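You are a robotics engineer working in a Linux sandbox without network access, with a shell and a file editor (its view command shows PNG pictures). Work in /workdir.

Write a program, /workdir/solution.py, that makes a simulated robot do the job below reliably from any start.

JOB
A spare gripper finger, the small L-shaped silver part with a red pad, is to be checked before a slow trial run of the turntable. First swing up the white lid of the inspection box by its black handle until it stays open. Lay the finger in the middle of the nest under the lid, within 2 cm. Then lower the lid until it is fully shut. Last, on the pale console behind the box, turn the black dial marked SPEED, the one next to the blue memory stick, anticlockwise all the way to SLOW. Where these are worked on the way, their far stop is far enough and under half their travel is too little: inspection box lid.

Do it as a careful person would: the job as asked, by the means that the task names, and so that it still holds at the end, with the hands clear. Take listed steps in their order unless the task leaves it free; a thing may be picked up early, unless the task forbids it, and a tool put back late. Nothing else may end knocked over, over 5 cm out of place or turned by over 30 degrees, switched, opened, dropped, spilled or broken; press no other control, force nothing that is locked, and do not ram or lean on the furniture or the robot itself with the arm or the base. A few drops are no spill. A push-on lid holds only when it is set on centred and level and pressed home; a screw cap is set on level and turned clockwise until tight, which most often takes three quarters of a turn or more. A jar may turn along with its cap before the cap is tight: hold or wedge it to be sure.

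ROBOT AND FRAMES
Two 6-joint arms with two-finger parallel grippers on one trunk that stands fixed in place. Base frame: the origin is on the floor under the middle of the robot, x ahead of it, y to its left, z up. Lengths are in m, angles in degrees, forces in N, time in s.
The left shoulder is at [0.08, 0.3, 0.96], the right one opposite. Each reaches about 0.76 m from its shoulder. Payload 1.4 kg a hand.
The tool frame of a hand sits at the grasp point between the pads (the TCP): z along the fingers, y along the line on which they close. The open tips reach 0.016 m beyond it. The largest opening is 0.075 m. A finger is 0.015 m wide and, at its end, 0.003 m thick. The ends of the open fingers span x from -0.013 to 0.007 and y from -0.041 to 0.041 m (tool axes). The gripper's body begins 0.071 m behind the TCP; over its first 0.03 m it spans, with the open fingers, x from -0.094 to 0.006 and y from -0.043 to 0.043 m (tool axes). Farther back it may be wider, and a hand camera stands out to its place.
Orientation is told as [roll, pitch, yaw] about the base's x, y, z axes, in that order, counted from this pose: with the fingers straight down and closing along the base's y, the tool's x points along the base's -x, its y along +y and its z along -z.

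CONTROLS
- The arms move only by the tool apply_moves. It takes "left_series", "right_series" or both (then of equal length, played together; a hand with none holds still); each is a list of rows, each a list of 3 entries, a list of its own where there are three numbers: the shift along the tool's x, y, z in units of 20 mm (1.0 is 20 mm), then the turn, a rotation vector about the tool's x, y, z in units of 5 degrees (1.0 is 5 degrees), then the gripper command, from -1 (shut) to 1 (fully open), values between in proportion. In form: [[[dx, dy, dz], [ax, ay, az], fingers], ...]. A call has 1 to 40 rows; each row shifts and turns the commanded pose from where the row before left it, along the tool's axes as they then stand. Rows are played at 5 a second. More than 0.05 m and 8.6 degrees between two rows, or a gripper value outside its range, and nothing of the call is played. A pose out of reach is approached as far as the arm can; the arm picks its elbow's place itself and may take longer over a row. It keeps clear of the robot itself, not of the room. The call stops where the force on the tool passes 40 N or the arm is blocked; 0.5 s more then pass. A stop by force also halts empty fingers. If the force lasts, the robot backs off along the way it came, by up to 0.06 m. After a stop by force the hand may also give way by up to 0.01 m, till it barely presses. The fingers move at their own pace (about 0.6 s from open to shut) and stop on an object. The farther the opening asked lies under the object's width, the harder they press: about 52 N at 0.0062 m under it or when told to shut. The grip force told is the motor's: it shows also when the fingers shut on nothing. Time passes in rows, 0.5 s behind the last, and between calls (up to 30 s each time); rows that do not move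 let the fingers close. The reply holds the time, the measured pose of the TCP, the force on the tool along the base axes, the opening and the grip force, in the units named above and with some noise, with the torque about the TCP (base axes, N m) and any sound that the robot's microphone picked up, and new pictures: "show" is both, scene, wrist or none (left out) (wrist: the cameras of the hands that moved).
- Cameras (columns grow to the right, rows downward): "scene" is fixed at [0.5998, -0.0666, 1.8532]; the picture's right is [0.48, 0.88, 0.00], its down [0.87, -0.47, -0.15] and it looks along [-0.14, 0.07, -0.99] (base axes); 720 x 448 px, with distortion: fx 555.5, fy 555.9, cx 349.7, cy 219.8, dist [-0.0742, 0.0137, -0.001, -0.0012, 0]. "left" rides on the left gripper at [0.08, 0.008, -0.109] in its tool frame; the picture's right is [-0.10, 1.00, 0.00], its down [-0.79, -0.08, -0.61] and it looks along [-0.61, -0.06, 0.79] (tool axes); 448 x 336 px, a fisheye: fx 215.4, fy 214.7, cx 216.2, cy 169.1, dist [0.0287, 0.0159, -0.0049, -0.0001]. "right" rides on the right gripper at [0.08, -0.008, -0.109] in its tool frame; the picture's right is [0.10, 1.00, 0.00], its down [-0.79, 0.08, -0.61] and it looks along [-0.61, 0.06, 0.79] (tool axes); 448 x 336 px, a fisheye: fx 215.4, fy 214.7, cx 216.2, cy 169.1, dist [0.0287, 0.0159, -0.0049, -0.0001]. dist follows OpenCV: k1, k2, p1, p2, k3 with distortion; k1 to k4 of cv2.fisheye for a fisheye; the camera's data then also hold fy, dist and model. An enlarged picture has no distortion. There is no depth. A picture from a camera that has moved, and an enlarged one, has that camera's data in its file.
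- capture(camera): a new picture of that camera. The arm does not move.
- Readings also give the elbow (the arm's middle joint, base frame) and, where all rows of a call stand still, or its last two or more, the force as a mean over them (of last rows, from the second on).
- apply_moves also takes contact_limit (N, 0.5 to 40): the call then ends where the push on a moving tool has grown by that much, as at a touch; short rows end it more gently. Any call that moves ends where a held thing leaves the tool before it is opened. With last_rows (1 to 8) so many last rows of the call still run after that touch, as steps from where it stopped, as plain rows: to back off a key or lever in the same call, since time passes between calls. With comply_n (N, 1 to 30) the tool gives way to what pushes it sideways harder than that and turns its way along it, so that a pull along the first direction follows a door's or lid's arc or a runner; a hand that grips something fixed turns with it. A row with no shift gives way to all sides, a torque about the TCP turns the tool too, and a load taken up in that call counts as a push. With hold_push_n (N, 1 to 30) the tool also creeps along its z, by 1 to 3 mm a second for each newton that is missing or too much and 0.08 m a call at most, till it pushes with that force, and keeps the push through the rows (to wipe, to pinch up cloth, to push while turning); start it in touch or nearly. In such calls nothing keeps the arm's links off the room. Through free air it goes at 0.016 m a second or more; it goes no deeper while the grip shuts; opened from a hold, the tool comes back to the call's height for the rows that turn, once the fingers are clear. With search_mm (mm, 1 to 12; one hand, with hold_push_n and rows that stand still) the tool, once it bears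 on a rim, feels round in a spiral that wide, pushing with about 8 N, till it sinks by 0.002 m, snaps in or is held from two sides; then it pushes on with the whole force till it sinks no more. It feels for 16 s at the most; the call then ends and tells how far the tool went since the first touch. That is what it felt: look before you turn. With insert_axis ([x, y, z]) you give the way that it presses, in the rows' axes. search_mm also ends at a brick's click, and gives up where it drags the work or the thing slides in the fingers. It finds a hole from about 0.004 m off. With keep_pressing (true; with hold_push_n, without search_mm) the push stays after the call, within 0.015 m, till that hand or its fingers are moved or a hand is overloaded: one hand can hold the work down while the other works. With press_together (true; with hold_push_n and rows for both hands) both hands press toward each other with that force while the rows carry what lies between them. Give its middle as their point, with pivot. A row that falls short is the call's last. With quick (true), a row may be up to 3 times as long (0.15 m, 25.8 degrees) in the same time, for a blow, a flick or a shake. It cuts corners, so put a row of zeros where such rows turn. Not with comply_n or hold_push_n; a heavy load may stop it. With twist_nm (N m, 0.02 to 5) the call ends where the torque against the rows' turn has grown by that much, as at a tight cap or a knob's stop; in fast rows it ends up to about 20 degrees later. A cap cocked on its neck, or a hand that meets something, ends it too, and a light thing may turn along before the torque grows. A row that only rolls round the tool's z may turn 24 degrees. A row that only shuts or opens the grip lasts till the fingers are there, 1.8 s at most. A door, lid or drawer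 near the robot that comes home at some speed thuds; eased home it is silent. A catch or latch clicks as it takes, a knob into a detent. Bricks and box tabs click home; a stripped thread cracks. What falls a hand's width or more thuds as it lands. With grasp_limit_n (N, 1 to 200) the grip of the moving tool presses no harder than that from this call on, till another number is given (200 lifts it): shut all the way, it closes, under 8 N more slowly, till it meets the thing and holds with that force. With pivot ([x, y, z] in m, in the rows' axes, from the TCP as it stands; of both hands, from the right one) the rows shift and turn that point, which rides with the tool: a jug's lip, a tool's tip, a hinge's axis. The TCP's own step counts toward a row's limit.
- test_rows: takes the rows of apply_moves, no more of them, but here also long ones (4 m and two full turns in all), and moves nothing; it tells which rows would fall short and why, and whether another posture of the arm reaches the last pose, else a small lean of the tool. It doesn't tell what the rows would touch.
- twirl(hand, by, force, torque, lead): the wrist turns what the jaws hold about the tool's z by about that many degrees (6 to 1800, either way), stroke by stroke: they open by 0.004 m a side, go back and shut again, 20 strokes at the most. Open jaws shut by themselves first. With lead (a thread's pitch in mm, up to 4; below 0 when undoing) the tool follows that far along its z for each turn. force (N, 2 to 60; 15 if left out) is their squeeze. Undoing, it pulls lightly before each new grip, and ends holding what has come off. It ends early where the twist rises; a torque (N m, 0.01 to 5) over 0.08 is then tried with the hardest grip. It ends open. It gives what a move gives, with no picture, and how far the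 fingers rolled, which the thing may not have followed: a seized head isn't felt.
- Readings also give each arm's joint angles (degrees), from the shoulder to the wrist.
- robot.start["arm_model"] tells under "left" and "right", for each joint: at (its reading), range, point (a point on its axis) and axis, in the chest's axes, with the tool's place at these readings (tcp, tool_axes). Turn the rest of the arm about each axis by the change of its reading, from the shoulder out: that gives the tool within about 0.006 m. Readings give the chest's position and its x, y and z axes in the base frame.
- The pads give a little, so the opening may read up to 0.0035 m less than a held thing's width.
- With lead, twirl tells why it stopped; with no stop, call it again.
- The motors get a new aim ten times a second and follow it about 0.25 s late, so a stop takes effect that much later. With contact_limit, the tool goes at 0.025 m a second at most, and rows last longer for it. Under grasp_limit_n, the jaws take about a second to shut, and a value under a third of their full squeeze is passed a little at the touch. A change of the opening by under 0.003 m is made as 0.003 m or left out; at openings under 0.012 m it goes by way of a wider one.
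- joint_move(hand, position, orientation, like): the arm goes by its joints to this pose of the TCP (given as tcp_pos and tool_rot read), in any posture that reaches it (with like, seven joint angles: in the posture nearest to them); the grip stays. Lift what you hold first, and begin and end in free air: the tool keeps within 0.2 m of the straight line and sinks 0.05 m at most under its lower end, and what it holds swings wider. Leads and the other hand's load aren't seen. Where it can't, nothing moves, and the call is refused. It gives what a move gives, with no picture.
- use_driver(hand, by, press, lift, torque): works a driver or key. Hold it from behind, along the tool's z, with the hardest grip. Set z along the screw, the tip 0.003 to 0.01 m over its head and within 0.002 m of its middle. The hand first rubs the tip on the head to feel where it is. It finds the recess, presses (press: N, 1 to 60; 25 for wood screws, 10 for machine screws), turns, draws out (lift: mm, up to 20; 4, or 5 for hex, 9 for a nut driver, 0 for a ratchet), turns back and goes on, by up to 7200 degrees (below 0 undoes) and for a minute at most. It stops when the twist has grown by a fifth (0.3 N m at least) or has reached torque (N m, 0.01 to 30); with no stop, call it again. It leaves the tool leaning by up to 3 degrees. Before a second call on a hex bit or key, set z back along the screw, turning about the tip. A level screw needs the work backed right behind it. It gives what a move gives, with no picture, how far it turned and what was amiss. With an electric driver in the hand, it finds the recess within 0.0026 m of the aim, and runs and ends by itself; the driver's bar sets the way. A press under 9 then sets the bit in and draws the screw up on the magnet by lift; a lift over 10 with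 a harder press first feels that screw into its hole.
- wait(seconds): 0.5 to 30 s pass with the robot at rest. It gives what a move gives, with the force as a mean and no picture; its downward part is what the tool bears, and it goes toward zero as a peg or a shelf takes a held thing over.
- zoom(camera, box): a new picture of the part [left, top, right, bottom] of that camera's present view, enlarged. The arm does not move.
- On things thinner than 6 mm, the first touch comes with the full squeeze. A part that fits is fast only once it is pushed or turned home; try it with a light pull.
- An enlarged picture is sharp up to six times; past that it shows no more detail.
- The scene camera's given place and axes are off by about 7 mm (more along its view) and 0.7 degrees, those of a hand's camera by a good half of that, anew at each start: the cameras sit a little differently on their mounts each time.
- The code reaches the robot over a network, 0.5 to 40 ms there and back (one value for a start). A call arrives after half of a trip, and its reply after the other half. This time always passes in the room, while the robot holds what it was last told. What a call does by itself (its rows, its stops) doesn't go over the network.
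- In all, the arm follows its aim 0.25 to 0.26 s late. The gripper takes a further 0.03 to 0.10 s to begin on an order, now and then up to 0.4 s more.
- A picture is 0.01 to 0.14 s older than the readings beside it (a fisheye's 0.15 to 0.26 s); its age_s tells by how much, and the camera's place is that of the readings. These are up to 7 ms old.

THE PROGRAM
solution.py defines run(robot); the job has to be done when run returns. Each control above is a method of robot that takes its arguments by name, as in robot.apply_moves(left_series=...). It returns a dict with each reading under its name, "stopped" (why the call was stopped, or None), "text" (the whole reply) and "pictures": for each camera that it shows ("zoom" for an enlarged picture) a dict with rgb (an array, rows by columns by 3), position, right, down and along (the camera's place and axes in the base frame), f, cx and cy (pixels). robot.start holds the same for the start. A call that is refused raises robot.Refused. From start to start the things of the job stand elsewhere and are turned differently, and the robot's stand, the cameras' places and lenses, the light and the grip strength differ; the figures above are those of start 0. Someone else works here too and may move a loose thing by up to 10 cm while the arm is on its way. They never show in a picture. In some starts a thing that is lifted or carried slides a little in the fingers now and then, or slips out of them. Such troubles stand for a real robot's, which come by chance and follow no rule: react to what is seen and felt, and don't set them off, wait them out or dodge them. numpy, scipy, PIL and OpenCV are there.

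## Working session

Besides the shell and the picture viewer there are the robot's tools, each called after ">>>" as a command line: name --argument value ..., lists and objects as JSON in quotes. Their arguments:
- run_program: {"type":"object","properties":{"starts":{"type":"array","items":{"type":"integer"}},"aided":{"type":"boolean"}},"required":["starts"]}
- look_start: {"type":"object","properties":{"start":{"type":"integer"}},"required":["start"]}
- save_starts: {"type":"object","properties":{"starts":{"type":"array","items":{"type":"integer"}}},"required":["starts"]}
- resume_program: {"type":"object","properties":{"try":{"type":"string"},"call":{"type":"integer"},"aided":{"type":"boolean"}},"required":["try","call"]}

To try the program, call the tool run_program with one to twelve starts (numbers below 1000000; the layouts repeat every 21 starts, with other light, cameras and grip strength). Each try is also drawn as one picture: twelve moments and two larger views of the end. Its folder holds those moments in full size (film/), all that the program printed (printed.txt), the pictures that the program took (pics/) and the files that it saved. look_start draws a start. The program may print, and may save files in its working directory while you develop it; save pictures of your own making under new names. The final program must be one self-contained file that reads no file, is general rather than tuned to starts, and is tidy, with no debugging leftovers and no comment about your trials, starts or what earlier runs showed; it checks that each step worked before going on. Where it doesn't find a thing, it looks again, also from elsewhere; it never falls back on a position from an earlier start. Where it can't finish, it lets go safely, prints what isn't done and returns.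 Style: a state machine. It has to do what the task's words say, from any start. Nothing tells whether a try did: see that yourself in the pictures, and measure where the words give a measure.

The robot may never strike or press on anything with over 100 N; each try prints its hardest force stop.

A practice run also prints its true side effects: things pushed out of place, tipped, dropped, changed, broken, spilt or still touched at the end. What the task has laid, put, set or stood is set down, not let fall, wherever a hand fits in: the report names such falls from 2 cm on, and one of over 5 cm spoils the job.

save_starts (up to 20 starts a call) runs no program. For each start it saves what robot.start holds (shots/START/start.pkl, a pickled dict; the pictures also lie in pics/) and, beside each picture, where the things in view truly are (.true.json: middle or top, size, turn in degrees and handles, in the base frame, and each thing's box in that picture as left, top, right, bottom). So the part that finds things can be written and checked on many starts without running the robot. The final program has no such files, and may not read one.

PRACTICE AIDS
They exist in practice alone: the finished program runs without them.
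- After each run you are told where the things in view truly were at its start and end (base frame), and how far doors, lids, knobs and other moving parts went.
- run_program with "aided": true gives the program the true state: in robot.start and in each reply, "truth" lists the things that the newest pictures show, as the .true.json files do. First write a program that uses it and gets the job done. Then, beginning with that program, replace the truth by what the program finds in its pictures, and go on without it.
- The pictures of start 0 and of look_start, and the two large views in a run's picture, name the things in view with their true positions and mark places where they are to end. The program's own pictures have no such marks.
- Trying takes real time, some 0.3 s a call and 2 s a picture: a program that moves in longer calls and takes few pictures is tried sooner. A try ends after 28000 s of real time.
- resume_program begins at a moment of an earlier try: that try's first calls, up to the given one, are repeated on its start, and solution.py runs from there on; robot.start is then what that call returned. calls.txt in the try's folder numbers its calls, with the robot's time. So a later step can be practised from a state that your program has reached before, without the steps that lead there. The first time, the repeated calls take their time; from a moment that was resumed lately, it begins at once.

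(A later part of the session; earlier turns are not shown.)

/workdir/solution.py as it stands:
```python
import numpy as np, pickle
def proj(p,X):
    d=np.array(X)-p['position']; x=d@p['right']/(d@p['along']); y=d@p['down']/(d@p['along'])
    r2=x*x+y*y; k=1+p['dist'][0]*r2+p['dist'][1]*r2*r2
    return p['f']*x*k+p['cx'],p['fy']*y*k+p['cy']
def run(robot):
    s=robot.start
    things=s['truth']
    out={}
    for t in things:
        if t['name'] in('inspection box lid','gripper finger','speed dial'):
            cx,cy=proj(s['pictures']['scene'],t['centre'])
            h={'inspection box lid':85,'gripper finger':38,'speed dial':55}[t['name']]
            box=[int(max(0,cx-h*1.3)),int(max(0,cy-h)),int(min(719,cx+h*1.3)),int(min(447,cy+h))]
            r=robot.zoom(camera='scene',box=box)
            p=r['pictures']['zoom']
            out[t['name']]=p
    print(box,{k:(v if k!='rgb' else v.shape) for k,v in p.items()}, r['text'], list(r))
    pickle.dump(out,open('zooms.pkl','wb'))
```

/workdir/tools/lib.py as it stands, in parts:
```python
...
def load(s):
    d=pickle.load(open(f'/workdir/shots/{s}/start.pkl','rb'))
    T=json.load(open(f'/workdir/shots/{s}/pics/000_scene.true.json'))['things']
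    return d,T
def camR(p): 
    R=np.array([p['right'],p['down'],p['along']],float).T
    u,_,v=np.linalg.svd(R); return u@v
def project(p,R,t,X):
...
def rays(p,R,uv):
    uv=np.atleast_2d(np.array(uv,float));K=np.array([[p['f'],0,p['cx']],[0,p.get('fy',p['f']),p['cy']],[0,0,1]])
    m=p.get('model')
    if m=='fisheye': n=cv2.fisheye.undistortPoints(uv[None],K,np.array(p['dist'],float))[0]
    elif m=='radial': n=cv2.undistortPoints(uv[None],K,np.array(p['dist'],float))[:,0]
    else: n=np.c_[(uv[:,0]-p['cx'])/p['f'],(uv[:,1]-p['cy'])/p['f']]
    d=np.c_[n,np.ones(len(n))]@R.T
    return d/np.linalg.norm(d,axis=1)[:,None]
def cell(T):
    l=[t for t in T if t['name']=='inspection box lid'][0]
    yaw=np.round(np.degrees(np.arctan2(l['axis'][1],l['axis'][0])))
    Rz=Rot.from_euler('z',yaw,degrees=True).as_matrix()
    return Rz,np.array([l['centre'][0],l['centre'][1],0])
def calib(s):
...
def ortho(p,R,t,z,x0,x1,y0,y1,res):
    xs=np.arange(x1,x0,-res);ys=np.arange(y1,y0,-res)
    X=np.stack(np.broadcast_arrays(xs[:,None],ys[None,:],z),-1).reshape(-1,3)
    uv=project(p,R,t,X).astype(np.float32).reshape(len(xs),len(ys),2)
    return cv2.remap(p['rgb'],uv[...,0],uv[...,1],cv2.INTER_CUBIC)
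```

View /workdir/view/a.png

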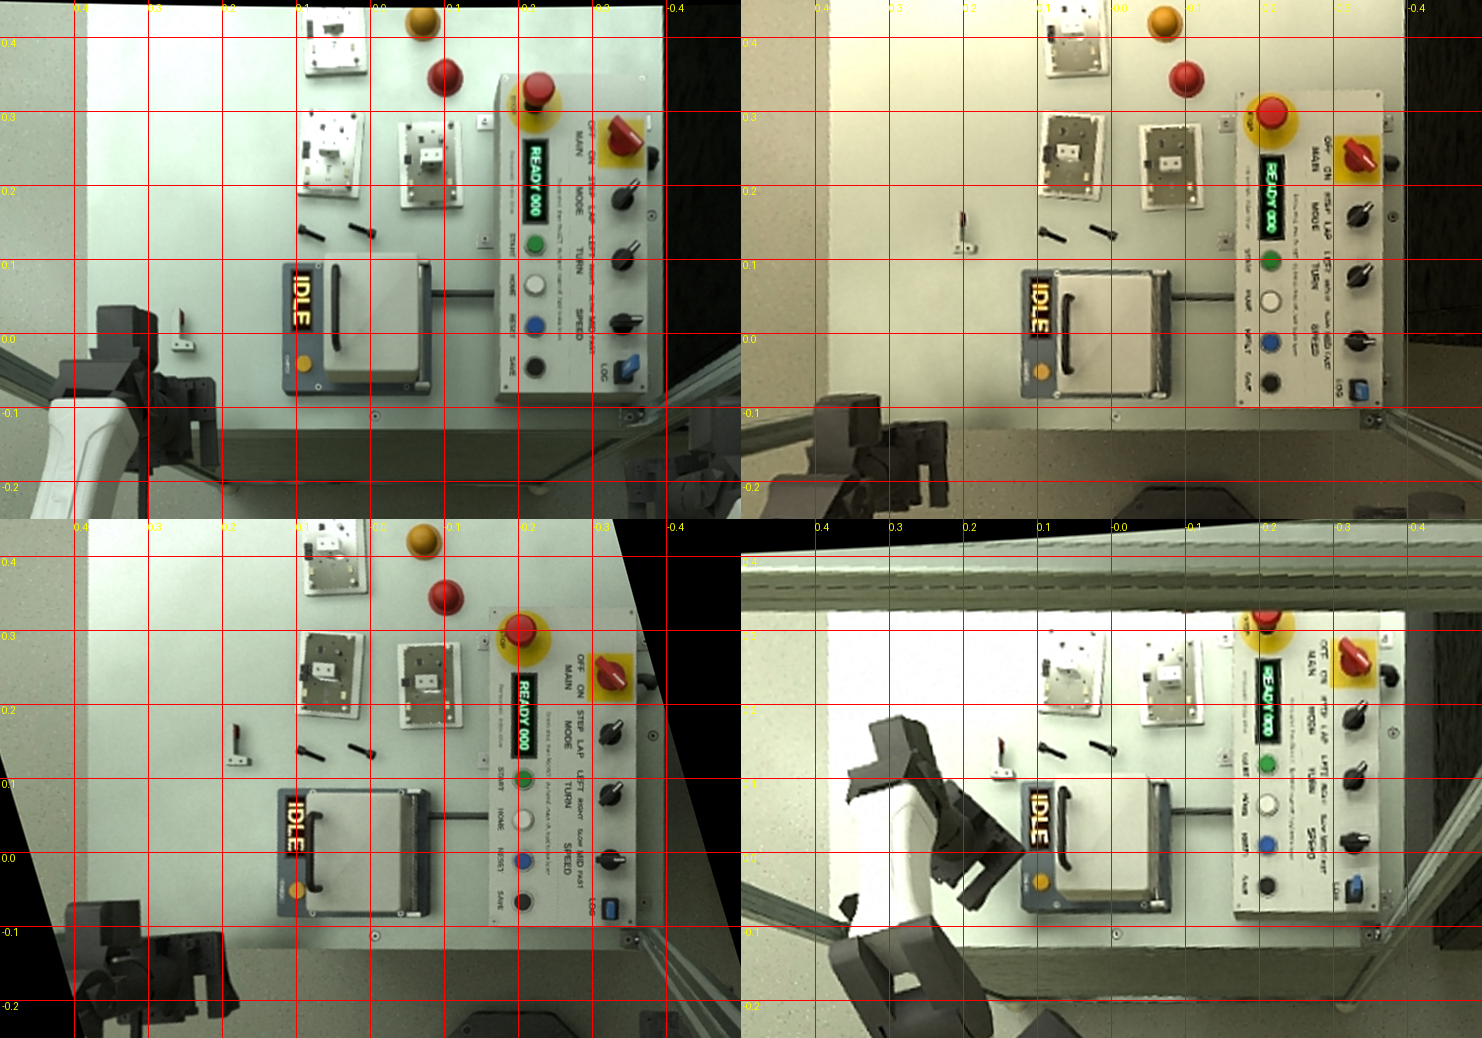

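```bash
cd /workdir; cat > tools/core0.py <<'E'
import numpy as np, pickle, cv2
from scipy.spatial.transform import Rotation as Rot
DOWN=np.diag([-1.,1.,-1.])
def rot(axis,deg): return Rot.from_euler(axis,deg,degrees=True).as_matrix()
def pose(p,R):
    T=np.eye(4);T[:3,:3]=R;T[:3,3]=p;return T
def read_pose(r,side): return pose(r[side+'_tcp_pos'],rot('xyz',r[side+'_tool_rot'])@DOWN)
def rpy(R): return Rot.from_matrix(R@DOWN).as_euler('xyz',degrees=True)
def tool(p,az,tilt,roll): return pose(p,rot('z',az)@rot('y',-tilt)@DOWN@rot('z',roll))
def fk(side,q,frames=False):
    s=1 if side=='left' else -1
    q1,q2,_,q4,q5,q6,q7=q
    A=pose([0.06,0.3*s,0.96],rot('z',-s*q1))
    B=A@pose([0.02,0,0],rot('y',q2))
    C=B@pose([0,0,0.264],rot('y',q4))
    D=C@pose([-0.06,0,0.245],rot('y',q5))
    E=D@pose([0,0,0.0738],rot('x',-s*(q6-90)))
    F=E@pose([0,0,0],rot('z',-s*q7))
    G=F@pose([0.0435,0,0.1667],np.eye(3))
    return (A,B,C,D,E,F,G) if frames else G
def ik(side,T):
    s=1 if side=='left' else -1
    R=T[:3,:3];w=T[:3,3]-R@[0.0435,0,0.1667]-[0.06,0.3*s,0.96]
    az=np.arctan2(w[1],w[0]);Rl=rot('z',-np.degrees(az))@R;z=Rl[:,2]
    pitch=np.arctan2(z[0],z[2])%(2*np.pi);yaw=-np.arcsin(z[1])
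    Rr=(rot('y',np.degrees(pitch))@rot('x',np.degrees(yaw))).T@Rl
    roll=np.arctan2(Rr[1,0],Rr[0,0])
    r=np.hypot(w[0],w[1])-0.02-0.0738*np.sin(pitch);h=w[2]-0.0738*np.cos(pitch)
    l1,l2=0.264,np.hypot(0.06,0.245);c=(r*r+h*h-l1*l1-l2*l2)/(2*l1*l2)
    if abs(c)>1: return None
    e=np.arccos(c);q2=np.arctan2(r,h)-np.arctan2(l2*np.sin(e),l1+l2*np.cos(e));q4=e+np.arctan2(0.06,0.245)
    q=np.degrees([-s*az,q2,0,q4,pitch-q2-q4,-s*yaw+np.pi/2,-s*roll]);return q
def rows_between(A,B,g,step=0.03,turn=7.0):
    D=np.linalg.inv(A)@B;rv=Rot.from_matrix(D[:3,:3]).as_rotvec()
    n=int(max(1,np.ceil(np.linalg.norm(D[:3,3])/step),np.ceil(np.degrees(np.linalg.norm(rv))/turn)))
    return [A@pose(D[:3,3]*k/n,Rot.from_rotvec(rv*k/n).as_matrix()) for k in range(1,n+1)]
class Hand:
    def __init__(s,robot,side):
        s.robot=robot;s.side=side;s.r=robot.start;s.cmd=read_pose(s.r,side);s.g=1.0
    def play(s,path,**kw):
        rows=[]
        for T in path:
            D=np.linalg.inv(s.cmd)@T;s.cmd=T
            rows.append([(D[:3,3]/0.02).tolist(),(Rot.from_matrix(D[:3,:3]).as_rotvec(degrees=True)/5).tolist(),s.g])
        for i in range(0,len(rows),40):
            s.r=s.robot.apply_moves(**{s.side+'_series':rows[i:i+40]},**kw)
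        return s.r
    def go(s,T,step=0.03,turn=7.0,**kw): return s.play(rows_between(s.cmd,T,s.g,step,turn),**kw)
    def now(s): return read_pose(s.r,s.side)
    def err(s):
        N=s.now();return ((N[:3,3]-s.cmd[:3,3])*1000).round(1),Rot.from_matrix(N[:3,:3]@s.cmd[:3,:3].T).as_rotvec(degrees=True).round(1)
    def log(s,tag=''):
        print(tag,'t',s.r.get('clock'),'err',*s.err(),'F',s.r[s.side+'_ft_force'],'q',s.r[s.side+'_joint angles'],'open',s.r[s.side+'_opening'],s.r['stopped'] or '')
def proj(p,X):
    d=np.array(X)-p['position']; x=d@p['right']/(d@p['along']); y=d@p['down']/(d@p['along'])
    r2=x*x+y*y; k=1+p['dist'][0]*r2+p['dist'][1]*r2*r2
    return p['f']*x*k+p['cx'],p['fy']*y*k+p['cy']
def szoom(robot,X,h):
    cx,cy=proj(robot.start['pictures']['scene'],X)
    w=h*1.6;cx=np.clip(cx,w,720-w);cy=np.clip(cy,h,448-h)
    return robot.zoom(camera='scene',box=[int(cx-w),int(cy-h),int(cx+w),int(cy+h)])['pictures']['zoom']
E
python3 - <<'E'
import sys;sys.path.insert(0,'/workdir/tools')
from core0 import *
for s in (0,17,18):
    d=pickle.load(open(f'/workdir/shots/{s}/start.pkl','rb'))
    for side in('left','right'):
        m=d['arm_model'][side];q=np.array(m['at'])
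        def poe(q2):
            T=pose(np.array(m['tcp'])+[0,0,0.96],np.array(m['tool_axes']).T)
            for i in range(6,-1,-1):
                Rj=Rot.from_rotvec(np.array(m['axis'][i])*np.radians(q2[i]-q[i])).as_matrix();p=np.array(m['point'][i])+[0,0,.96]
                T=pose(p-Rj@p,Rj)@T
            return T
        for q2 in (q,q+[20,30,0,-30,-40,25,60]):
            A=fk(side,q2);B=poe(q2);print(s,side,((A-B)[:3,3]*1000).round(1),np.abs(A-B)[:3,:3].max().round(4),np.abs(ik(side,A)-q2).max().round(4))
E
cat tools/core0.py > solution.py; cat >> solution.py <<'E'
def run(robot):
    L=Hand(robot,'left');out=[]
    def snap(tag,h=95):
        L.log(tag)
        z=szoom(robot,(L.now()@[0,0,-0.1,1])[:3],h)
        w=robot.capture(camera='left')['pictures']['left']
        out.append(dict(tag=tag,r={k:v for k,v in L.r.items() if k!='pictures'},cmd=L.cmd,z=z,w=w))
    L.go(tool([0.40,0.28,1.0],0,0,0));snap('up')
    print(L.r['text'][:200], list(L.r))
    L.go(L.cmd);L.log('still')
    L.go(L.cmd);L.log('still')
    L.go(tool([0.72,0.2,1.08],-8,90,0));snap('hor')
    L.go(tool([0.72,0.2,1.08],-8,90,90));snap('hor90')
    L.go(tool([0.72,0.2,1.08],-8,90,0))
    L.go(tool([0.72,0.2,1.08],-8,90,-90));snap('hor-90')
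    L.g=-1;L.go(L.cmd);snap('shut')
    L.go(tool([0.72,0.2,1.08],-8,90,0));snap('hor shut')
    pickle.dump(out,open('out.pkl','wb'))
E
```

```text
0 left [ 0.5 -0.  -0.2] 0.0001 0.0
0 left [0.3 0.5 0.2] 0.0002 0.0
0 right [ 0.5  0.  -0.2] 0.0002 0.0
0 right [ 0.3 -0.5  0.1] 0.0002 0.0
17 left [ 0.5  0.  -0.2] 0.0001 0.0
17 left [0.2 0.4 0.2] 0.0001 0.0
17 right [ 0.5 -0.1 -0.2] 0.0001 0.0
17 right [ 0.4 -0.5  0.2] 0.0001 0.0
18 left [ 0.3 -0.  -0.1] 0.0002 0.0
18 left [0.2 0.4 0.3] 0.0002 0.0
18 right [ 0.4 -0.  -0.2] 0.0003 0.0
18 right [ 0.2 -0.5  0.3] 0.0002 0.0
```

>>> run_program --starts '[4]'

```text
start 4: the program ran to its end; ended at 21 s after 21 calls; force stops 0; side effects: none; picture: runs/006_start4/film.png
truly, at the start (base frame, m): inspection box lid middle [0.59, 0.066, 0.874], turned to -0.0 degrees (shut 0.0, open 95.0); gripper finger middle [0.592, 0.317, 0.808], turned -90.0 degrees; speed dial middle [0.582, -0.256, 0.872], turned to 50.0 degrees (shut 0.0, open 100.0); check button middle [0.54, 0.153, 0.831], slid to -0.0 (shut 0.0, open 0.003); memory stick middle [0.52, -0.256, 0.89], turned -180.0 degrees; save button middle [0.528, -0.145, 0.863], slid to -0.0 (shut 0.0, open 0.003); reset button middle [0.58, -0.145, 0.863], slid to -0.0 (shut 0.0, open 0.003); direction dial middle [0.664, -0.256, 0.872], turned to 0.0 degrees (shut 0.0, open 90.0); home button middle [0.632, -0.145, 0.863], slid to -0.0 (shut 0.0, open 0.003); socket screw middle [0.722, 0.145, 0.805], turned 68.0 degrees; socket screw middle [0.728, 0.078, 0.805], turned -112.0 degrees; start button middle [0.684, -0.145, 0.863], slid to -0.0 (shut 0.0, open 0.003); mode dial middle [0.741, -0.256, 0.872], turned to 0.0 degrees (shut 0.0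, open 90.0)
truly, at the end (base frame, m): inspection box lid middle [0.59, 0.066, 0.874], turned to -0.0 degrees (shut 0.0, open 95.0); gripper finger middle [0.592, 0.317, 0.808], turned -90.0 degrees; speed dial middle [0.582, -0.256, 0.872], turned to 50.0 degrees (shut 0.0, open 100.0); memory stick middle [0.52, -0.256, 0.89], turned -180.0 degrees; socket screw middle [0.722, 0.145, 0.805], turned 68.0 degrees; save button middle [0.528, -0.145, 0.863], slid to -0.0 (shut 0.0, open 0.003); socket screw middle [0.728, 0.078, 0.805], turned -112.0 degrees; iron plate middle [0.83, 0.12, 0.816], turned 176.0 degrees; check button middle [0.54, 0.153, 0.831], slid to -0.0 (shut 0.0, open 0.003); reset button middle [0.58, -0.145, 0.863], slid to -0.0 (shut 0.0, open 0.003); iron plate middle [0.815, -0.015, 0.816], turned -178.0 degrees; direction dial middle [0.664, -0.256, 0.872], turned to 0.0 degrees (shut 0.0, open 90.0); home button middle [0.632, -0.145, 0.863], slid to -0.0 (shut 0.0, open 0.003); iron plate middle [0.995, 0.115, 0.816], turned -177.0 degrees; start button middle [0.684, -0.145, 0.863], slid to -0.0 (shut 0.0, open 0.003); dust cap middle [0.935, -0.035, 0.813], turned -180.0 degrees
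truly, parts that move: inspection box lid turns from 0 (shut) to 95 (open) degrees: -0 at the start, -0 to -0 on the way, -0 at the end; speed dial turns from 0 (shut) to 100 (open) degrees: 50 at the start, 50 to 50 on the way, 50 at the end; check button slides from 0 (shut) to 3 (open) mm: -0 at the start, -0 to -0 on the way, -0 at the end; save button slides from 0 (shut) to 3 (open) mm: -0 at the start, -0 to -0 on the way, -0 at the end; reset button slides from 0 (shut) to 3 (open) mm: -0 at the start, -0 to -0 on the way, -0 at the end; direction dial turns from 0 (shut) to 90 (open) degrees: 0 at the start, 0 to 0 on the way, 0 at the end; home button slides from 0 (shut) to 3 (open) mm: -0 at the start, -0 to -0 on the way, -0 at the end; start button slides from 0 (shut) to 3 (open) mm: -0 at the start, -0 to -0 on the way, -0 at the end
up t 1.4 err [0.2 1.5 0.3] [-0.4 -0.2 -0.1] F [-6.3, 1.8, -2.8] q [2.6, 25.8, 0.0, 68.1, 85.9, 89.6, 2.5] open 0.075 
clock: 1.4
left_tcp_pos: [0.4002, 0.2815, 1.0003]
left_tool_rot: [-0.4, -0.2, -0.1]
left_ft_force: [-6.3, 1.8, -2.8]
left_wrist_torque: [-0.03, -0.03, -0.06]
left_opening: 0.075
left_grasp_force: 0.0
 ['stopped', 'text', 'clock', 'left_tcp_pos', 'left_tool_rot', 'left_ft_force', 'left_wrist_torque', 'left_opening', 'left_grasp_force', 'left_joint angles', 'left_elbow', 'right_tcp_pos', 'right_tool_rot', 'right_ft_force', 'right_wrist_torque', 'right_opening', 'right_grasp_force', 'right_joint angles', 'right_elbow', "left joints allow a turn about the tool's z of", 'chest position', 'chest axes', 'pictures']
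still t 2.3 err [0.3 1.5 0.4] [-0.4 -0.3 -0.2] F [-5.0, 0.3, -1.0] q [2.6, 25.8, 0.0, 68.1, 85.8, 89.6, 2.5] open 0.075 
still t 3.0 err [0.4 1.5 0.4] [-0.4 -0.3 -0.2] F [-4.6, 1.0, -1.9] q [2.6, 25.8, 0.0, 68.0, 85.8, 89.6, 2.5] open 0.075 
hor t 6.1 err [-2.7  2.1  0.3] [-0.3  0.6  0.3] F [-7.9, 2.0, 0.0] q [8.7, 36.4, 0.0, 77.7, -23.6, 90.9, 0.4] open 0.075 
hor90 t 9.4 err [-0.7  3.2  9.2] [-0.7 -0.6 -0.1] F [1.1, 0.0, 2.6] q [13.5, 39.5, 0.0, 82.0, -32.2, 95.4, -89.5] open 0.075 
hor-90 t 15.8 err [-0.9 -1.7  9.4] [ 0.2 -0.6  0.2] F [0.7, 0.1, 2.7] q [4.0, 39.4, 0.0, 82.1, -32.0, 86.3, 89.8] open 0.075 
shut t 17.2 err [-0.8 -1.5 10. ] [ 0.1 -0.8  0.2] F [-0.1, -0.5, 1.3] q [4.1, 39.3, 0.0, 82.2, -32.4, 86.3, 89.9] open 0.0 
hor shut t 20.5 err [  1.8   1.8 -13.5] [-0.5  1.2 -0.3] F [1.3, 0.0, -2.6] q [8.4, 38.1, 0.0, 77.7, -24.7, 90.2, 0.7] open 0.0
```

```bash
cd /workdir; sed -i 's/\[0.0435,0,0.1667\]/[0.044,0,0.1665]/g' tools/core0.py; cat > tools/t2.py <<'E'
import sys;sys.path.insert(0,'/workdir/tools')
from lib import *
from core0 import *
from PIL import Image,ImageDraw
out=pickle.load(open('/workdir/runs/006_start4/out.pkl','rb'))
p,R,t,x,e=calib(4);Rz,o=cell(load(4)[1]);t=t+o
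W=Image.new('RGB',(1440,900))
for i,k in enumerate((1,2,3,4)):
    o=out[k];z=o['z'];T=read_pose(o['r'],'left')
    im=Image.fromarray((255*(z['rgb']/255.)**0.6).astype(np.uint8));dr=ImageDraw.Draw(im)
    def L(a,b,c):
        uv=project(z,R,t,np.array([T@[*a,1],T@[*b,1]])[:,:3]);dr.line([tuple(uv[0]),tuple(uv[1])],fill=c)
    if k in(1,):
        for zz in np.arange(-0.25,0.03,0.05): L([0,-.1,zz],[0,.1,zz],'red')
        for yy in np.arange(-0.1,0.11,0.05): L([0,yy,-.25],[0,yy,0],'red' if yy<0.09 else 'blue')
    else:
        for zz in np.arange(-0.25,0.03,0.05): L([-.1,0,zz],[.1,0,zz],'red')
        for yy in np.arange(-0.1,0.11,0.05): L([yy,0,-.25],[yy,0,0],'red' if yy<0.09 else 'blue')
    W.paste(im,((i%2)*720,(i//2)*450))
W.save('/workdir/view/a.png')
W=Image.new('RGB',(448*3,336*2))
for i,o in enumerate(out): W.paste(Image.fromarray(o['w']['rgb']),((i%3)*448,(i//3)*336))
W.save('/workdir/view/b.png')
print(out[0]['r']["left joints allow a turn about the tool's z of"])
E
python3 tools/t2.py
```

```text
[120.0, -120.0]
```

View /workdir/view/a.png

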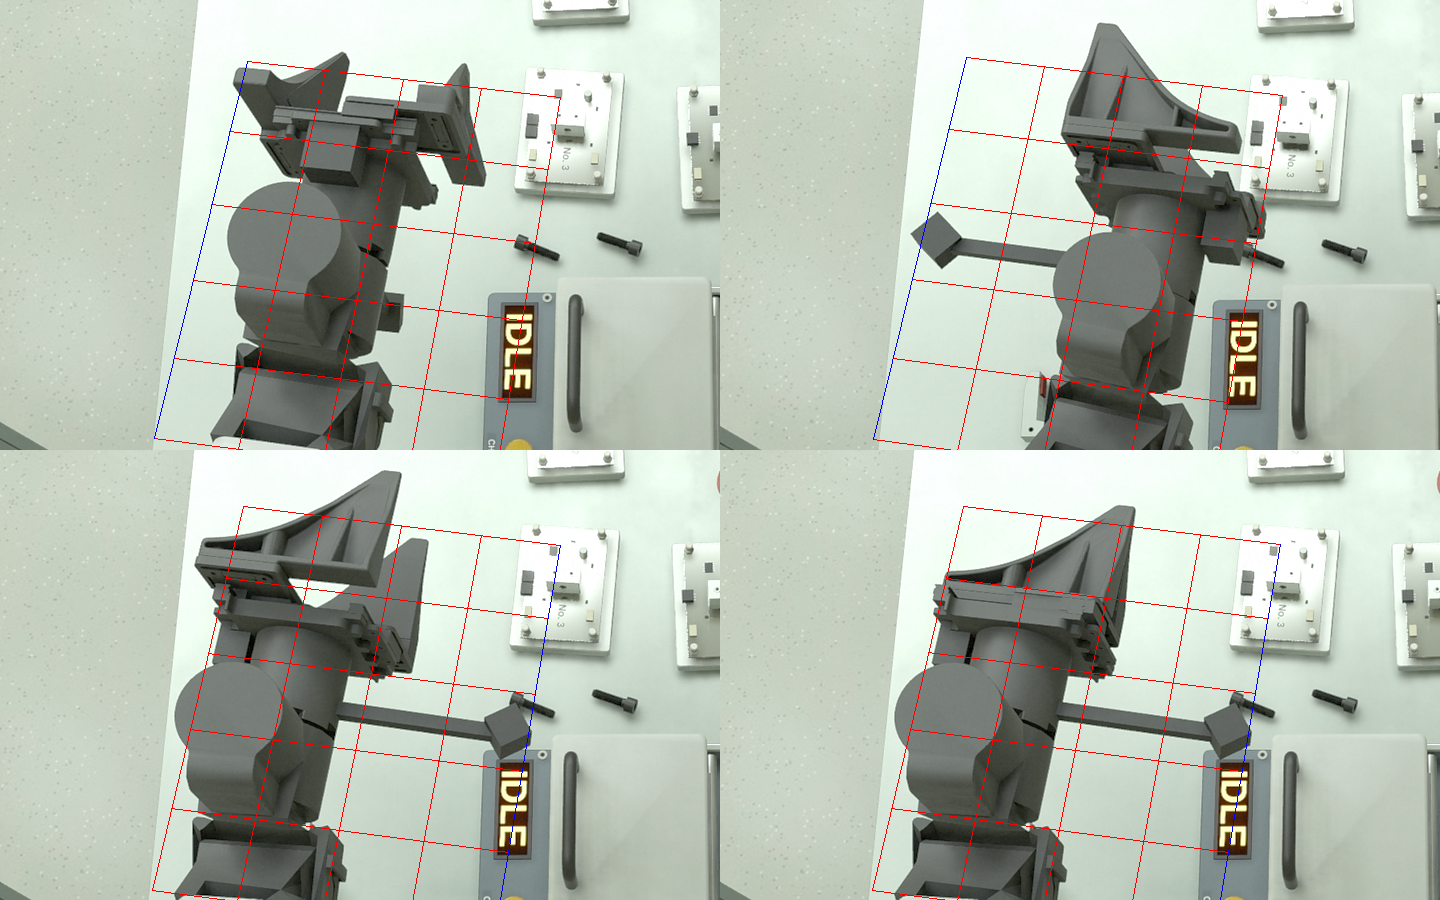

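View /workdir/view/b.png

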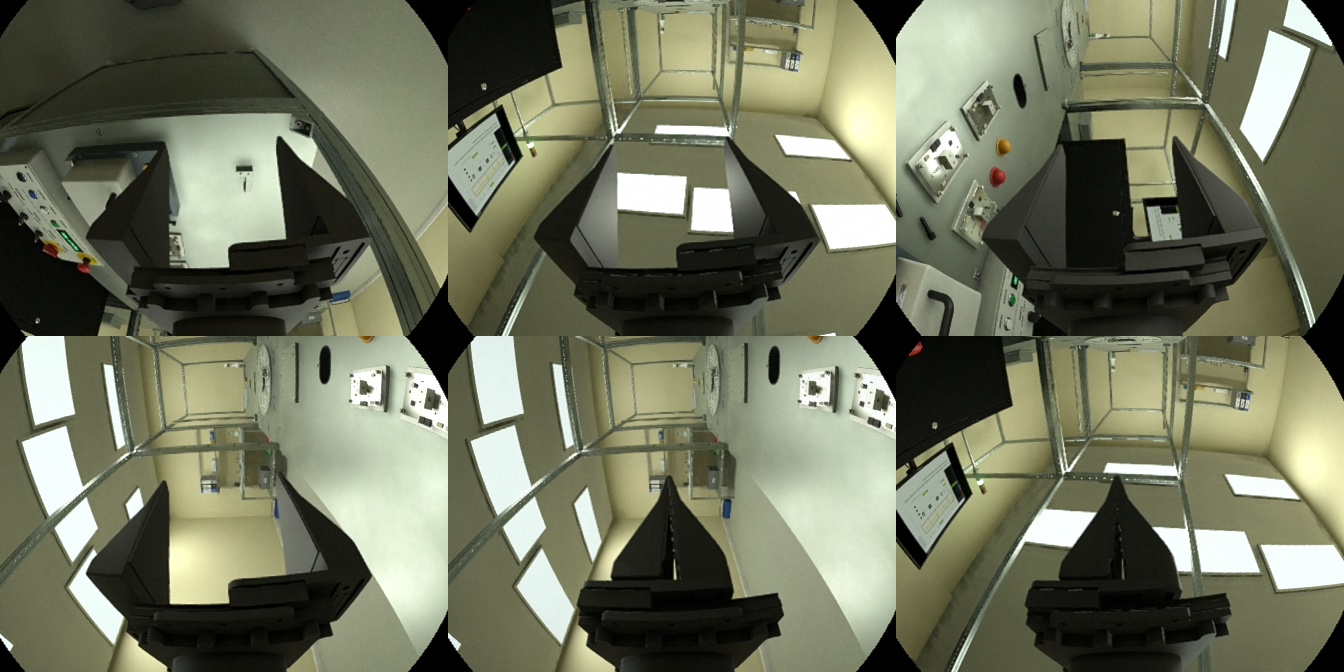

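```bash
cd /workdir; cat tools/core0.py > solution.py; cat >> solution.py <<'E'
def run(robot):
    T={t['name']:t for t in robot.start['truth']}
    o=np.array(T['inspection box lid']['centre'])*[1,1,0]
    out=[szoom(robot,o+X,h) for X,h in (([0,0.02,0.85],75),([0.02,-0.27,0.86],80),([0.22,-0.27,0.86],80),([0,0.05,0.85],38),([0,-0.03,0.85],38),([-0.02,-0.32,0.87],38))]
    out.append(szoom(robot,T['gripper finger']['centre'],38))
    pickle.dump(out,open('out.pkl','wb'))
E
```

```text
(no output)
```

>>> run_program --starts '[14,16,18]' --aided true

```text
start 14: the program ran to its end; ended at 0 s after 7 calls; force stops 0; side effects: none; picture: runs/007_start14/film.png
truly, at the start (base frame, m): inspection box lid middle [0.59, 0.116, 0.874], turned to -0.0 degrees (shut 0.0, open 95.0); gripper finger middle [0.735, 0.292, 0.808], turned -90.0 degrees; speed dial middle [0.582, -0.206, 0.872], turned to 50.0 degrees (shut 0.0, open 100.0); check button middle [0.54, 0.203, 0.831], slid to -0.0 (shut 0.0, open 0.003); memory stick middle [0.52, -0.206, 0.89], turned -180.0 degrees; save button middle [0.528, -0.095, 0.863], slid to -0.0 (shut 0.0, open 0.003); reset button middle [0.58, -0.095, 0.863], slid to -0.0 (shut 0.0, open 0.003); socket screw middle [0.722, 0.195, 0.805], turned 68.0 degrees; direction dial middle [0.664, -0.206, 0.872], turned to 0.0 degrees (shut 0.0, open 90.0); socket screw middle [0.728, 0.128, 0.805], turned -112.0 degrees; home button middle [0.632, -0.095, 0.863], slid to -0.0 (shut 0.0, open 0.003); start button middle [0.684, -0.095, 0.863], slid to -0.0 (shut 0.0, open 0.003); mode dial middle [0.741, -0.206, 0.872], turned to 0.0 degrees (shut 0.0, open 90.0)
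truly, at the end (base frame, m): inspection box lid middle [0.59, 0.116, 0.874], turned to -0.0 degrees (shut 0.0, open 95.0); gripper finger middle [0.735, 0.292, 0.808], turned -90.0 degrees; speed dial middle [0.582, -0.206, 0.872], turned to 50.0 degrees (shut 0.0, open 100.0); check button middle [0.54, 0.203, 0.831], slid to -0.0 (shut 0.0, open 0.003); memory stick middle [0.52, -0.206, 0.89], turned -180.0 degrees; save button middle [0.528, -0.095, 0.863], slid to -0.0 (shut 0.0, open 0.003); reset button middle [0.58, -0.095, 0.863], slid to -0.0 (shut 0.0, open 0.003); socket screw middle [0.722, 0.195, 0.805], turned 68.0 degrees; direction dial middle [0.664, -0.206, 0.872], turned to 0.0 degrees (shut 0.0, open 90.0); socket screw middle [0.728, 0.128, 0.805], turned -112.0 degrees; home button middle [0.632, -0.095, 0.863], slid to -0.0 (shut 0.0, open 0.003); start button middle [0.684, -0.095, 0.863], slid to -0.0 (shut 0.0, open 0.003); mode dial middle [0.741, -0.206, 0.872], turned to 0.0 degrees (shut 0.0, open 90.0)
truly, parts that move: inspection box lid turns from 0 (shut) to 95 (open) degrees: -0 at the start, -0 to -0 on the way, -0 at the end; speed dial turns from 0 (shut) to 100 (open) degrees: 50 at the start, 50 to 50 on the way, 50 at the end; check button slides from 0 (shut) to 3 (open) mm: -0 at the start, -0 to -0 on the way, -0 at the end; save button slides from 0 (shut) to 3 (open) mm: -0 at the start, -0 to -0 on the way, -0 at the end; reset button slides from 0 (shut) to 3 (open) mm: -0 at the start, -0 to -0 on the way, -0 at the end; direction dial turns from 0 (shut) to 90 (open) degrees: 0 at the start, 0 to 0 on the way, 0 at the end; home button slides from 0 (shut) to 3 (open) mm: -0 at the start, -0 to -0 on the way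, -0 at the end; start button slides from 0 (shut) to 3 (open) mm: -0 at the start, -0 to -0 on the way, -0 at the end

start 16: the program ran to its end; ended at 1 s after 7 calls; force stops 0; side effects: none; picture: runs/007_start16/film.png
truly, at the start (base frame, m): inspection box lid middle [0.64, 0.116, 0.874], turned to -0.0 degrees (shut 0.0, open 95.0); gripper finger middle [0.642, 0.271, 0.808], turned -90.0 degrees; speed dial middle [0.632, -0.206, 0.872], turned to 50.0 degrees (shut 0.0, open 100.0); check button middle [0.59, 0.203, 0.831], slid to -0.0 (shut 0.0, open 0.003); memory stick middle [0.57, -0.206, 0.89], turned -180.0 degrees; save button middle [0.578, -0.095, 0.863], slid to -0.0 (shut 0.0, open 0.003); reset button middle [0.63, -0.095, 0.863], slid to -0.0 (shut 0.0, open 0.003); socket screw middle [0.772, 0.195, 0.805], turned 68.0 degrees; direction dial middle [0.714, -0.206, 0.872], turned to 0.0 degrees (shut 0.0, open 90.0); socket screw middle [0.778, 0.128, 0.805], turned -112.0 degrees; home button middle [0.682, -0.095, 0.863], slid to -0.0 (shut 0.0, open 0.003)
truly, at the end (base frame, m): inspection box lid middle [0.64, 0.116, 0.874], turned to -0.0 degrees (shut 0.0, open 95.0); gripper finger middle [0.642, 0.271, 0.808], turned -90.0 degrees; speed dial middle [0.632, -0.206, 0.872], turned to 50.0 degrees (shut 0.0, open 100.0); check button middle [0.59, 0.203, 0.831], slid to -0.0 (shut 0.0, open 0.003); memory stick middle [0.57, -0.206, 0.89], turned -180.0 degrees; save button middle [0.578, -0.095, 0.863], slid to -0.0 (shut 0.0, open 0.003); reset button middle [0.63, -0.095, 0.863], slid to -0.0 (shut 0.0, open 0.003); socket screw middle [0.772, 0.195, 0.805], turned 68.0 degrees; direction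 dial middle [0.714, -0.206, 0.872], turned to 0.0 degrees (shut 0.0, open 90.0); socket screw middle [0.778, 0.128, 0.805], turned -112.0 degrees; home button middle [0.682, -0.095, 0.863], slid to -0.0 (shut 0.0, open 0.003)
truly, parts that move: inspection box lid turns from 0 (shut) to 95 (open) degrees: -0 at the start, -0 to -0 on the way, -0 at the end; speed dial turns from 0 (shut) to 100 (open) degrees: 50 at the start, 50 to 50 on the way, 50 at the end; check button slides from 0 (shut) to 3 (open) mm: -0 at the start, -0 to -0 on the way, -0 at the end; save button slides from 0 (shut) to 3 (open) mm: -0 at the start, -0 to -0 on the way, -0 at the end; reset button slides from 0 (shut) to 3 (open) mm: -0 at the start, -0 to -0 on the way, -0 at the end; direction dial turns from 0 (shut) to 90 (open) degrees: 0 at the start, 0 to 0 on the way, 0 at the end; home button slides from 0 (shut) to 3 (open) mm: -0 at the start, -0 to -0 on the way, -0 at the end

start 18: the program ran to its end; ended at 0 s after 7 calls; force stops 0; side effects: none; picture: runs/007_start18/film.png
truly, at the start (base frame, m): inspection box lid middle [0.59, 0.066, 0.874], turned to -0.0 degrees (shut 0.0, open 95.0); gripper finger middle [0.737, 0.24, 0.808], turned -90.0 degrees; speed dial middle [0.582, -0.256, 0.872], turned to 50.0 degrees (shut 0.0, open 100.0); check button middle [0.54, 0.153, 0.831], slid to -0.0 (shut 0.0, open 0.003); memory stick middle [0.52, -0.256, 0.89], turned -180.0 degrees; save button middle [0.528, -0.145, 0.863], slid to -0.0 (shut 0.0, open 0.003); reset button middle [0.58, -0.145, 0.863], slid to -0.0 (shut 0.0, open 0.003); direction dial middle [0.664, -0.256, 0.872], turned to 0.0 degrees (shut 0.0, open 90.0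); home button middle [0.632, -0.145, 0.863], slid to -0.0 (shut 0.0, open 0.003); socket screw middle [0.722, 0.145, 0.805], turned 68.0 degrees; socket screw middle [0.728, 0.078, 0.805], turned -112.0 degrees; start button middle [0.684, -0.145, 0.863], slid to -0.0 (shut 0.0, open 0.003); mode dial middle [0.741, -0.256, 0.872], turned to 0.0 degrees (shut 0.0, open 90.0)
truly, at the end (base frame, m): inspection box lid middle [0.59, 0.066, 0.874], turned to -0.0 degrees (shut 0.0, open 95.0); gripper finger middle [0.737, 0.24, 0.808], turned -90.0 degrees; speed dial middle [0.582, -0.256, 0.872], turned to 50.0 degrees (shut 0.0, open 100.0); check button middle [0.54, 0.153, 0.831], slid to -0.0 (shut 0.0, open 0.003); memory stick middle [0.52, -0.256, 0.89], turned -180.0 degrees; save button middle [0.528, -0.145, 0.863], slid to -0.0 (shut 0.0, open 0.003); reset button middle [0.58, -0.145, 0.863], slid to -0.0 (shut 0.0, open 0.003); direction dial middle [0.664, -0.256, 0.872], turned to 0.0 degrees (shut 0.0, open 90.0); home button middle [0.632, -0.145, 0.863], slid to -0.0 (shut 0.0, open 0.003); socket screw middle [0.722, 0.145, 0.805], turned 68.0 degrees; socket screw middle [0.728, 0.078, 0.805], turned -112.0 degrees; start button middle [0.684, -0.145, 0.863], slid to -0.0 (shut 0.0, open 0.003); mode dial middle [0.741, -0.256, 0.872], turned to 0.0 degrees (shut 0.0, open 90.0)
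truly, parts that move: inspection box lid turns from 0 (shut) to 95 (open) degrees: -0 at the start, -0 to -0 on the way, -0 at the end; speed dial turns from 0 (shut) to 100 (open) degrees: 50 at the start, 50 to 50 on the way, 50 at the end; check button slides from 0 (shut) to 3 (open) mm: -0 at the start, -0 to -0 on the way, -0 at the end; save button slides from 0 (shut) to 3 (open) mm: -0 at the start, -0 to -0 on the way, -0 at the end; reset button slides from 0 (shut) to 3 (open) mm: -0 at the start, -0 to -0 on the way, -0 at the end; direction dial turns from 0 (shut) to 90 (open) degrees: 0 at the start, 0 to 0 on the way, 0 at the end; home button slides from 0 (shut) to 3 (open) mm: -0 at the start, -0 to -0 on the way, -0 at the end; start button slides from 0 (shut) to 3 (open) mm: -0 at the start, -0 to -0 on the way, -0 at the end
```

```bash
cd /workdir; cat > tools/t3.py <<'E'
import sys;sys.path.insert(0,'/workdir/tools')
from lib import *
from PIL import Image,ImageDraw
S=(14,16,18);Z={s:pickle.load(open(f'/workdir/runs/007_start{s}/out.pkl','rb')) for s in S}
C={s:calib(s)[1:3] for s in S}
res=0.0004
def unortho(pt,x1,y1,z): return np.array([x1-pt[1]*res,y1-pt[0]*res,z])
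sift=cv2.SIFT_create();tracks=[]
for k,z,box in((0,0.83,(-.13,.17,-.17,.2)),(1,0.861,(-.13,.16,-.4,-.13)),(2,0.861,(.08,.36,-.4,-.13))):
    F={}
    for s in S:
        im=ortho(Z[s][k],*C[s],z,*box,res);F[s]=sift.detectAndCompute(cv2.cvtColor(im,cv2.COLOR_RGB2GRAY),None)
    M={}
    for s in S[1:]:
        for m,n in cv2.BFMatcher().knnMatch(F[S[0]][1],F[s][1],k=2):
            a=np.array(F[S[0]][0][m.queryIdx].pt);b=np.array(F[s][0][m.trainIdx].pt)
            if m.distance<0.7*n.distance and np.linalg.norm(a-b)<50: M.setdefault(m.queryIdx,{S[0]:a})[s]=b
    for v in M.values():
        if len(v)==3: tracks.append((k,[project(Z[s][k],*C[s],unortho(v[s],box[1],box[3],z))[0] for s in S],unortho(v[S[0]],box[1],box[3],z)))
print(len(tracks))
anch=[]
for k,X,fn in((0,[-.05,.087,.834],lambda r,g,b:(r>1.15*g)&(g>1.8*b)&(r>90)),(1,[-.01,-.211,.866],lambda r,g,b:(b>1.5*g)&(b>90)),(1,[.094,-.211,.866],lambda r,g,b:(g>1.8*r)&(g>80))):
    U=[]
    for s in S:
        im=Z[s][k]['rgb'].astype(float);m=fn(im[...,0],im[...,1],im[...,2]).astype(np.uint8)
        n,l,st,c=cv2.connectedComponentsWithStats(m);u=project(Z[s][k],*C[s],X)[0]
        i=np.argmin([np.linalg.norm(c[j]-u)+(1e3 if st[j,4]<200 else 0) for j in range(n)]);U.append(c[i])
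    anch.append((k,U,np.array(X)))
def cams(x): return [(Rot.from_rotvec(x[6*i:6*i+3]).as_matrix()@C[s][0],C[s][1]+x[6*i+3:6*i+6]) for i,s in enumerate(S)]
def tri(k,U,cs):
    A=np.zeros((3,3));b=np.zeros(3)
    for s,u,(R,t) in zip(S,U,cs):
        d=rays(Z[s][k],R,u)[0];P=np.eye(3)-np.outer(d,d);A+=P;b+=P@t
    return np.linalg.solve(A,b)
def f(x):
    cs=cams(x);r=[]
    for k,U,_ in tracks:
        X=tri(k,U,cs);r+=[project(Z[s][k],*c,X)[0]-u for s,u,c in zip(S,U,cs)]
    for k,U,X in anch: r+=[project(Z[s][k],*c,X)[0]-u for s,u,c in zip(S,U,cs)]
    r=list(np.ravel(r)/0.4)
    for s,(R,t) in zip(S,cs):
        d,T=load(s);p=d['pictures']['scene'];Rz,o=cell(T)
        r+=list((t+o-p['position'])/[.005,.005,.01])+list(Rot.from_matrix(R@camR(p).T).as_rotvec()/0.008)
    for k,U,_ in tracks:
        if k>0: r.append((tri(k,U,cs)[2]-0.861)/0.004)
    return np.array(r)
tracks=tracks[::2]
r=least_squares(f,np.zeros(18),loss='cauchy',x_scale=0.01,max_nfev=40);cs=cams(r.x)
for k in range(3):
    P=np.array([tri(k,U,cs) for kk,U,_ in tracks if kk==k]);print(k,np.percentile(P[:,2],[10,25,50,75,90]).round(4))
for k,U,X in anch: print(tri(k,U,cs).round(4),X)
pickle.dump(dict(zip(S,cs)),open('/workdir/tools/cams.pkl','wb'))
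E
time python3 tools/t3.py
cat > tools/t4.py <<'E'
import sys;sys.path.insert(0,'/workdir/tools')
from lib import *
from PIL import Image,ImageDraw
S=(14,16,18);Z={s:pickle.load(open(f'/workdir/runs/007_start{s}/out.pkl','rb')) for s in S}
C=pickle.load(open('/workdir/tools/cams.pkl','rb'))
def grid(s,k,z,box,res,step=0.02):
    im=ortho(Z[s][k],*C[s],z,*box,res);im=Image.fromarray((255*(im/255.)**0.75).astype(np.uint8));dr=ImageDraw.Draw(im,'RGBA')
    for X in np.arange(np.ceil(box[0]/step)*step,box[1],step):
        v=(box[1]-X)/res;dr.line([(0,v),(2000,v)],fill=(255,0,0,90));dr.text((2,v),f'{X*1000:.0f}',fill='blue')
    for Y in np.arange(np.ceil(box[2]/step)*step,box[3],step):
        v=(box[3]-Y)/res;dr.line([(v,0),(v,2000)],fill=(255,0,0,90));dr.text((v,2),f'{Y*1000:.0f}',fill='blue')
    return np.array(im)
if __name__=='__main__':
    b=(-.1,.11,-.1,.14)
    Image.fromarray(np.vstack([np.hstack([grid(s,0,z,b,0.0004) for s in S]) for z in (0.828,0.885)])).save('/workdir/view/a.png')
E
python3 tools/t4.py
```

```text
348
0 [0.8291 0.8296 0.8317 0.8319 0.832 ]
1 [0.8607 0.861  0.8611 0.8613 0.8616]
2 [0.8605 0.8607 0.861  0.8628 0.8631]
[-0.05    0.0871  0.8335] [-0.05   0.087  0.834]
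[-0.01   -0.2111  0.8655] [-0.01  -0.211  0.866]
[ 0.0941 -0.2109  0.8646] [ 0.094 -0.211  0.866]
real	0m21.920s
user	0m23.707s
sys	0m1.319s
```

View /workdir/view/a.png

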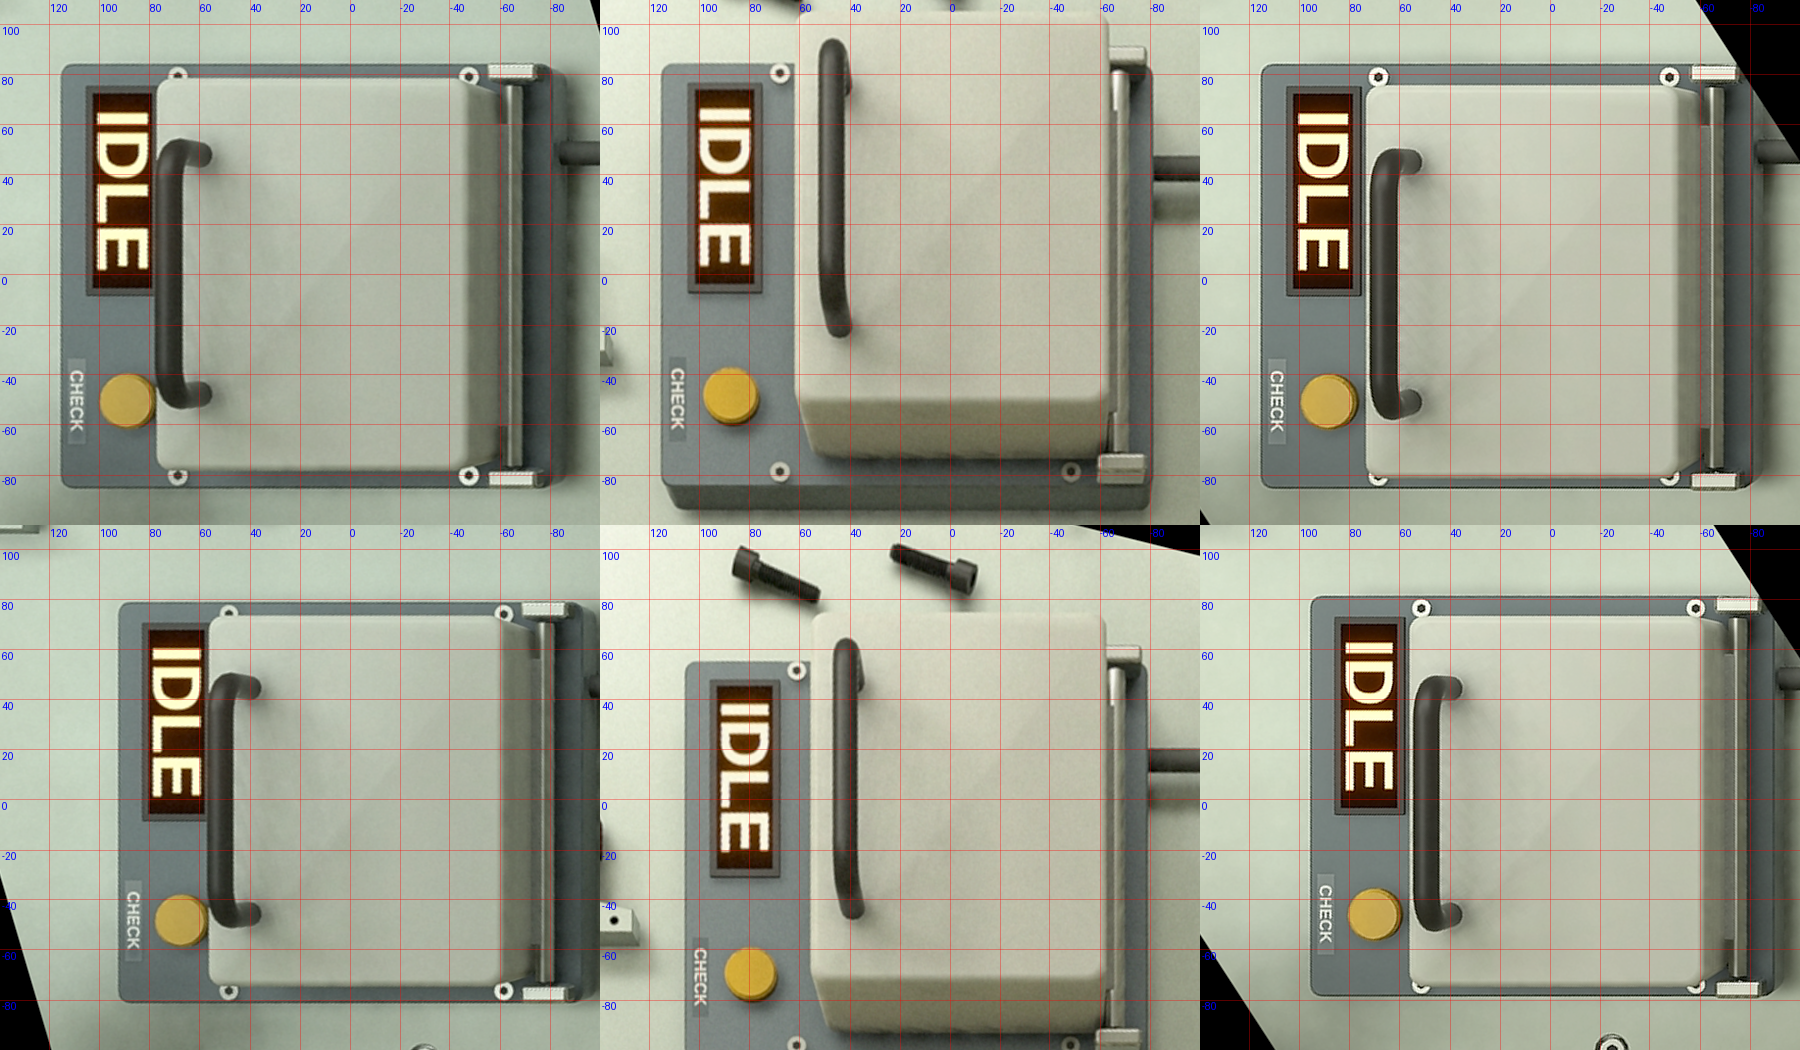

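```bash
cd /workdir; cat > tools/t5.py <<'E'
import sys;sys.path.insert(0,'/workdir/tools')
from t4 import *
a=np.hstack([grid(14,1,0.861,(-.11,.14,-.385,-.15),0.0004),grid(16,1,0.861,(-.11,.14,-.385,-.15),0.0004),grid(18,2,0.861,(.09,.34,-.385,-.15),0.0004)])
b=np.hstack([grid(s,5,0.885,(-.045,.03,-.36,-.29),0.0002,0.01) for s in S]+[grid(14,6,0.816,(.11,.185,.145,.21),0.0002,0.01),grid(16,6,0.816,(-.033,.042,.125,.19),0.0002,0.01)])
W=np.zeros((a.shape[0]+b.shape[0],max(a.shape[1],b.shape[1]),3),np.uint8);W[:a.shape[0],:a.shape[1]]=a;W[a.shape[0]:,:b.shape[1]]=b
Image.fromarray(W).save('/workdir/view/a.png')
for s in range(21):
    d,T=load(s);Rz,o=cell(T);f=[t for t in T if t['name']=='gripper finger'][0]
    print(s,(Rz.T@(f['centre']-o)).round(3)[:2],'shoulder',(Rz.T@([.08,.3,0]-o)).round(3)[:2],'dist',np.hypot(f['centre'][0]-.08,f['centre'][1]-.3).round(3))
E
python3 tools/t5.py
```

```text
Traceback (most recent call last):
  File "/workdir/tools/t5.py", line 4, in <module>
    b=np.hstack([grid(s,5,0.885,(-.045,.03,-.36,-.29),0.0002,0.01) for s in S]+[grid(14,6,0.816,(.11,.185,.145,.21),0.0002,0.01),grid(16,6,0.816,(-.033,.042,.125,.19),0.0002,0.01)])
ValueError: all the input array dimensions except for the concatenation axis must match exactly, but along dimension 0, the array at index 0 has size 375 and the array at index 4 has size 376
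```

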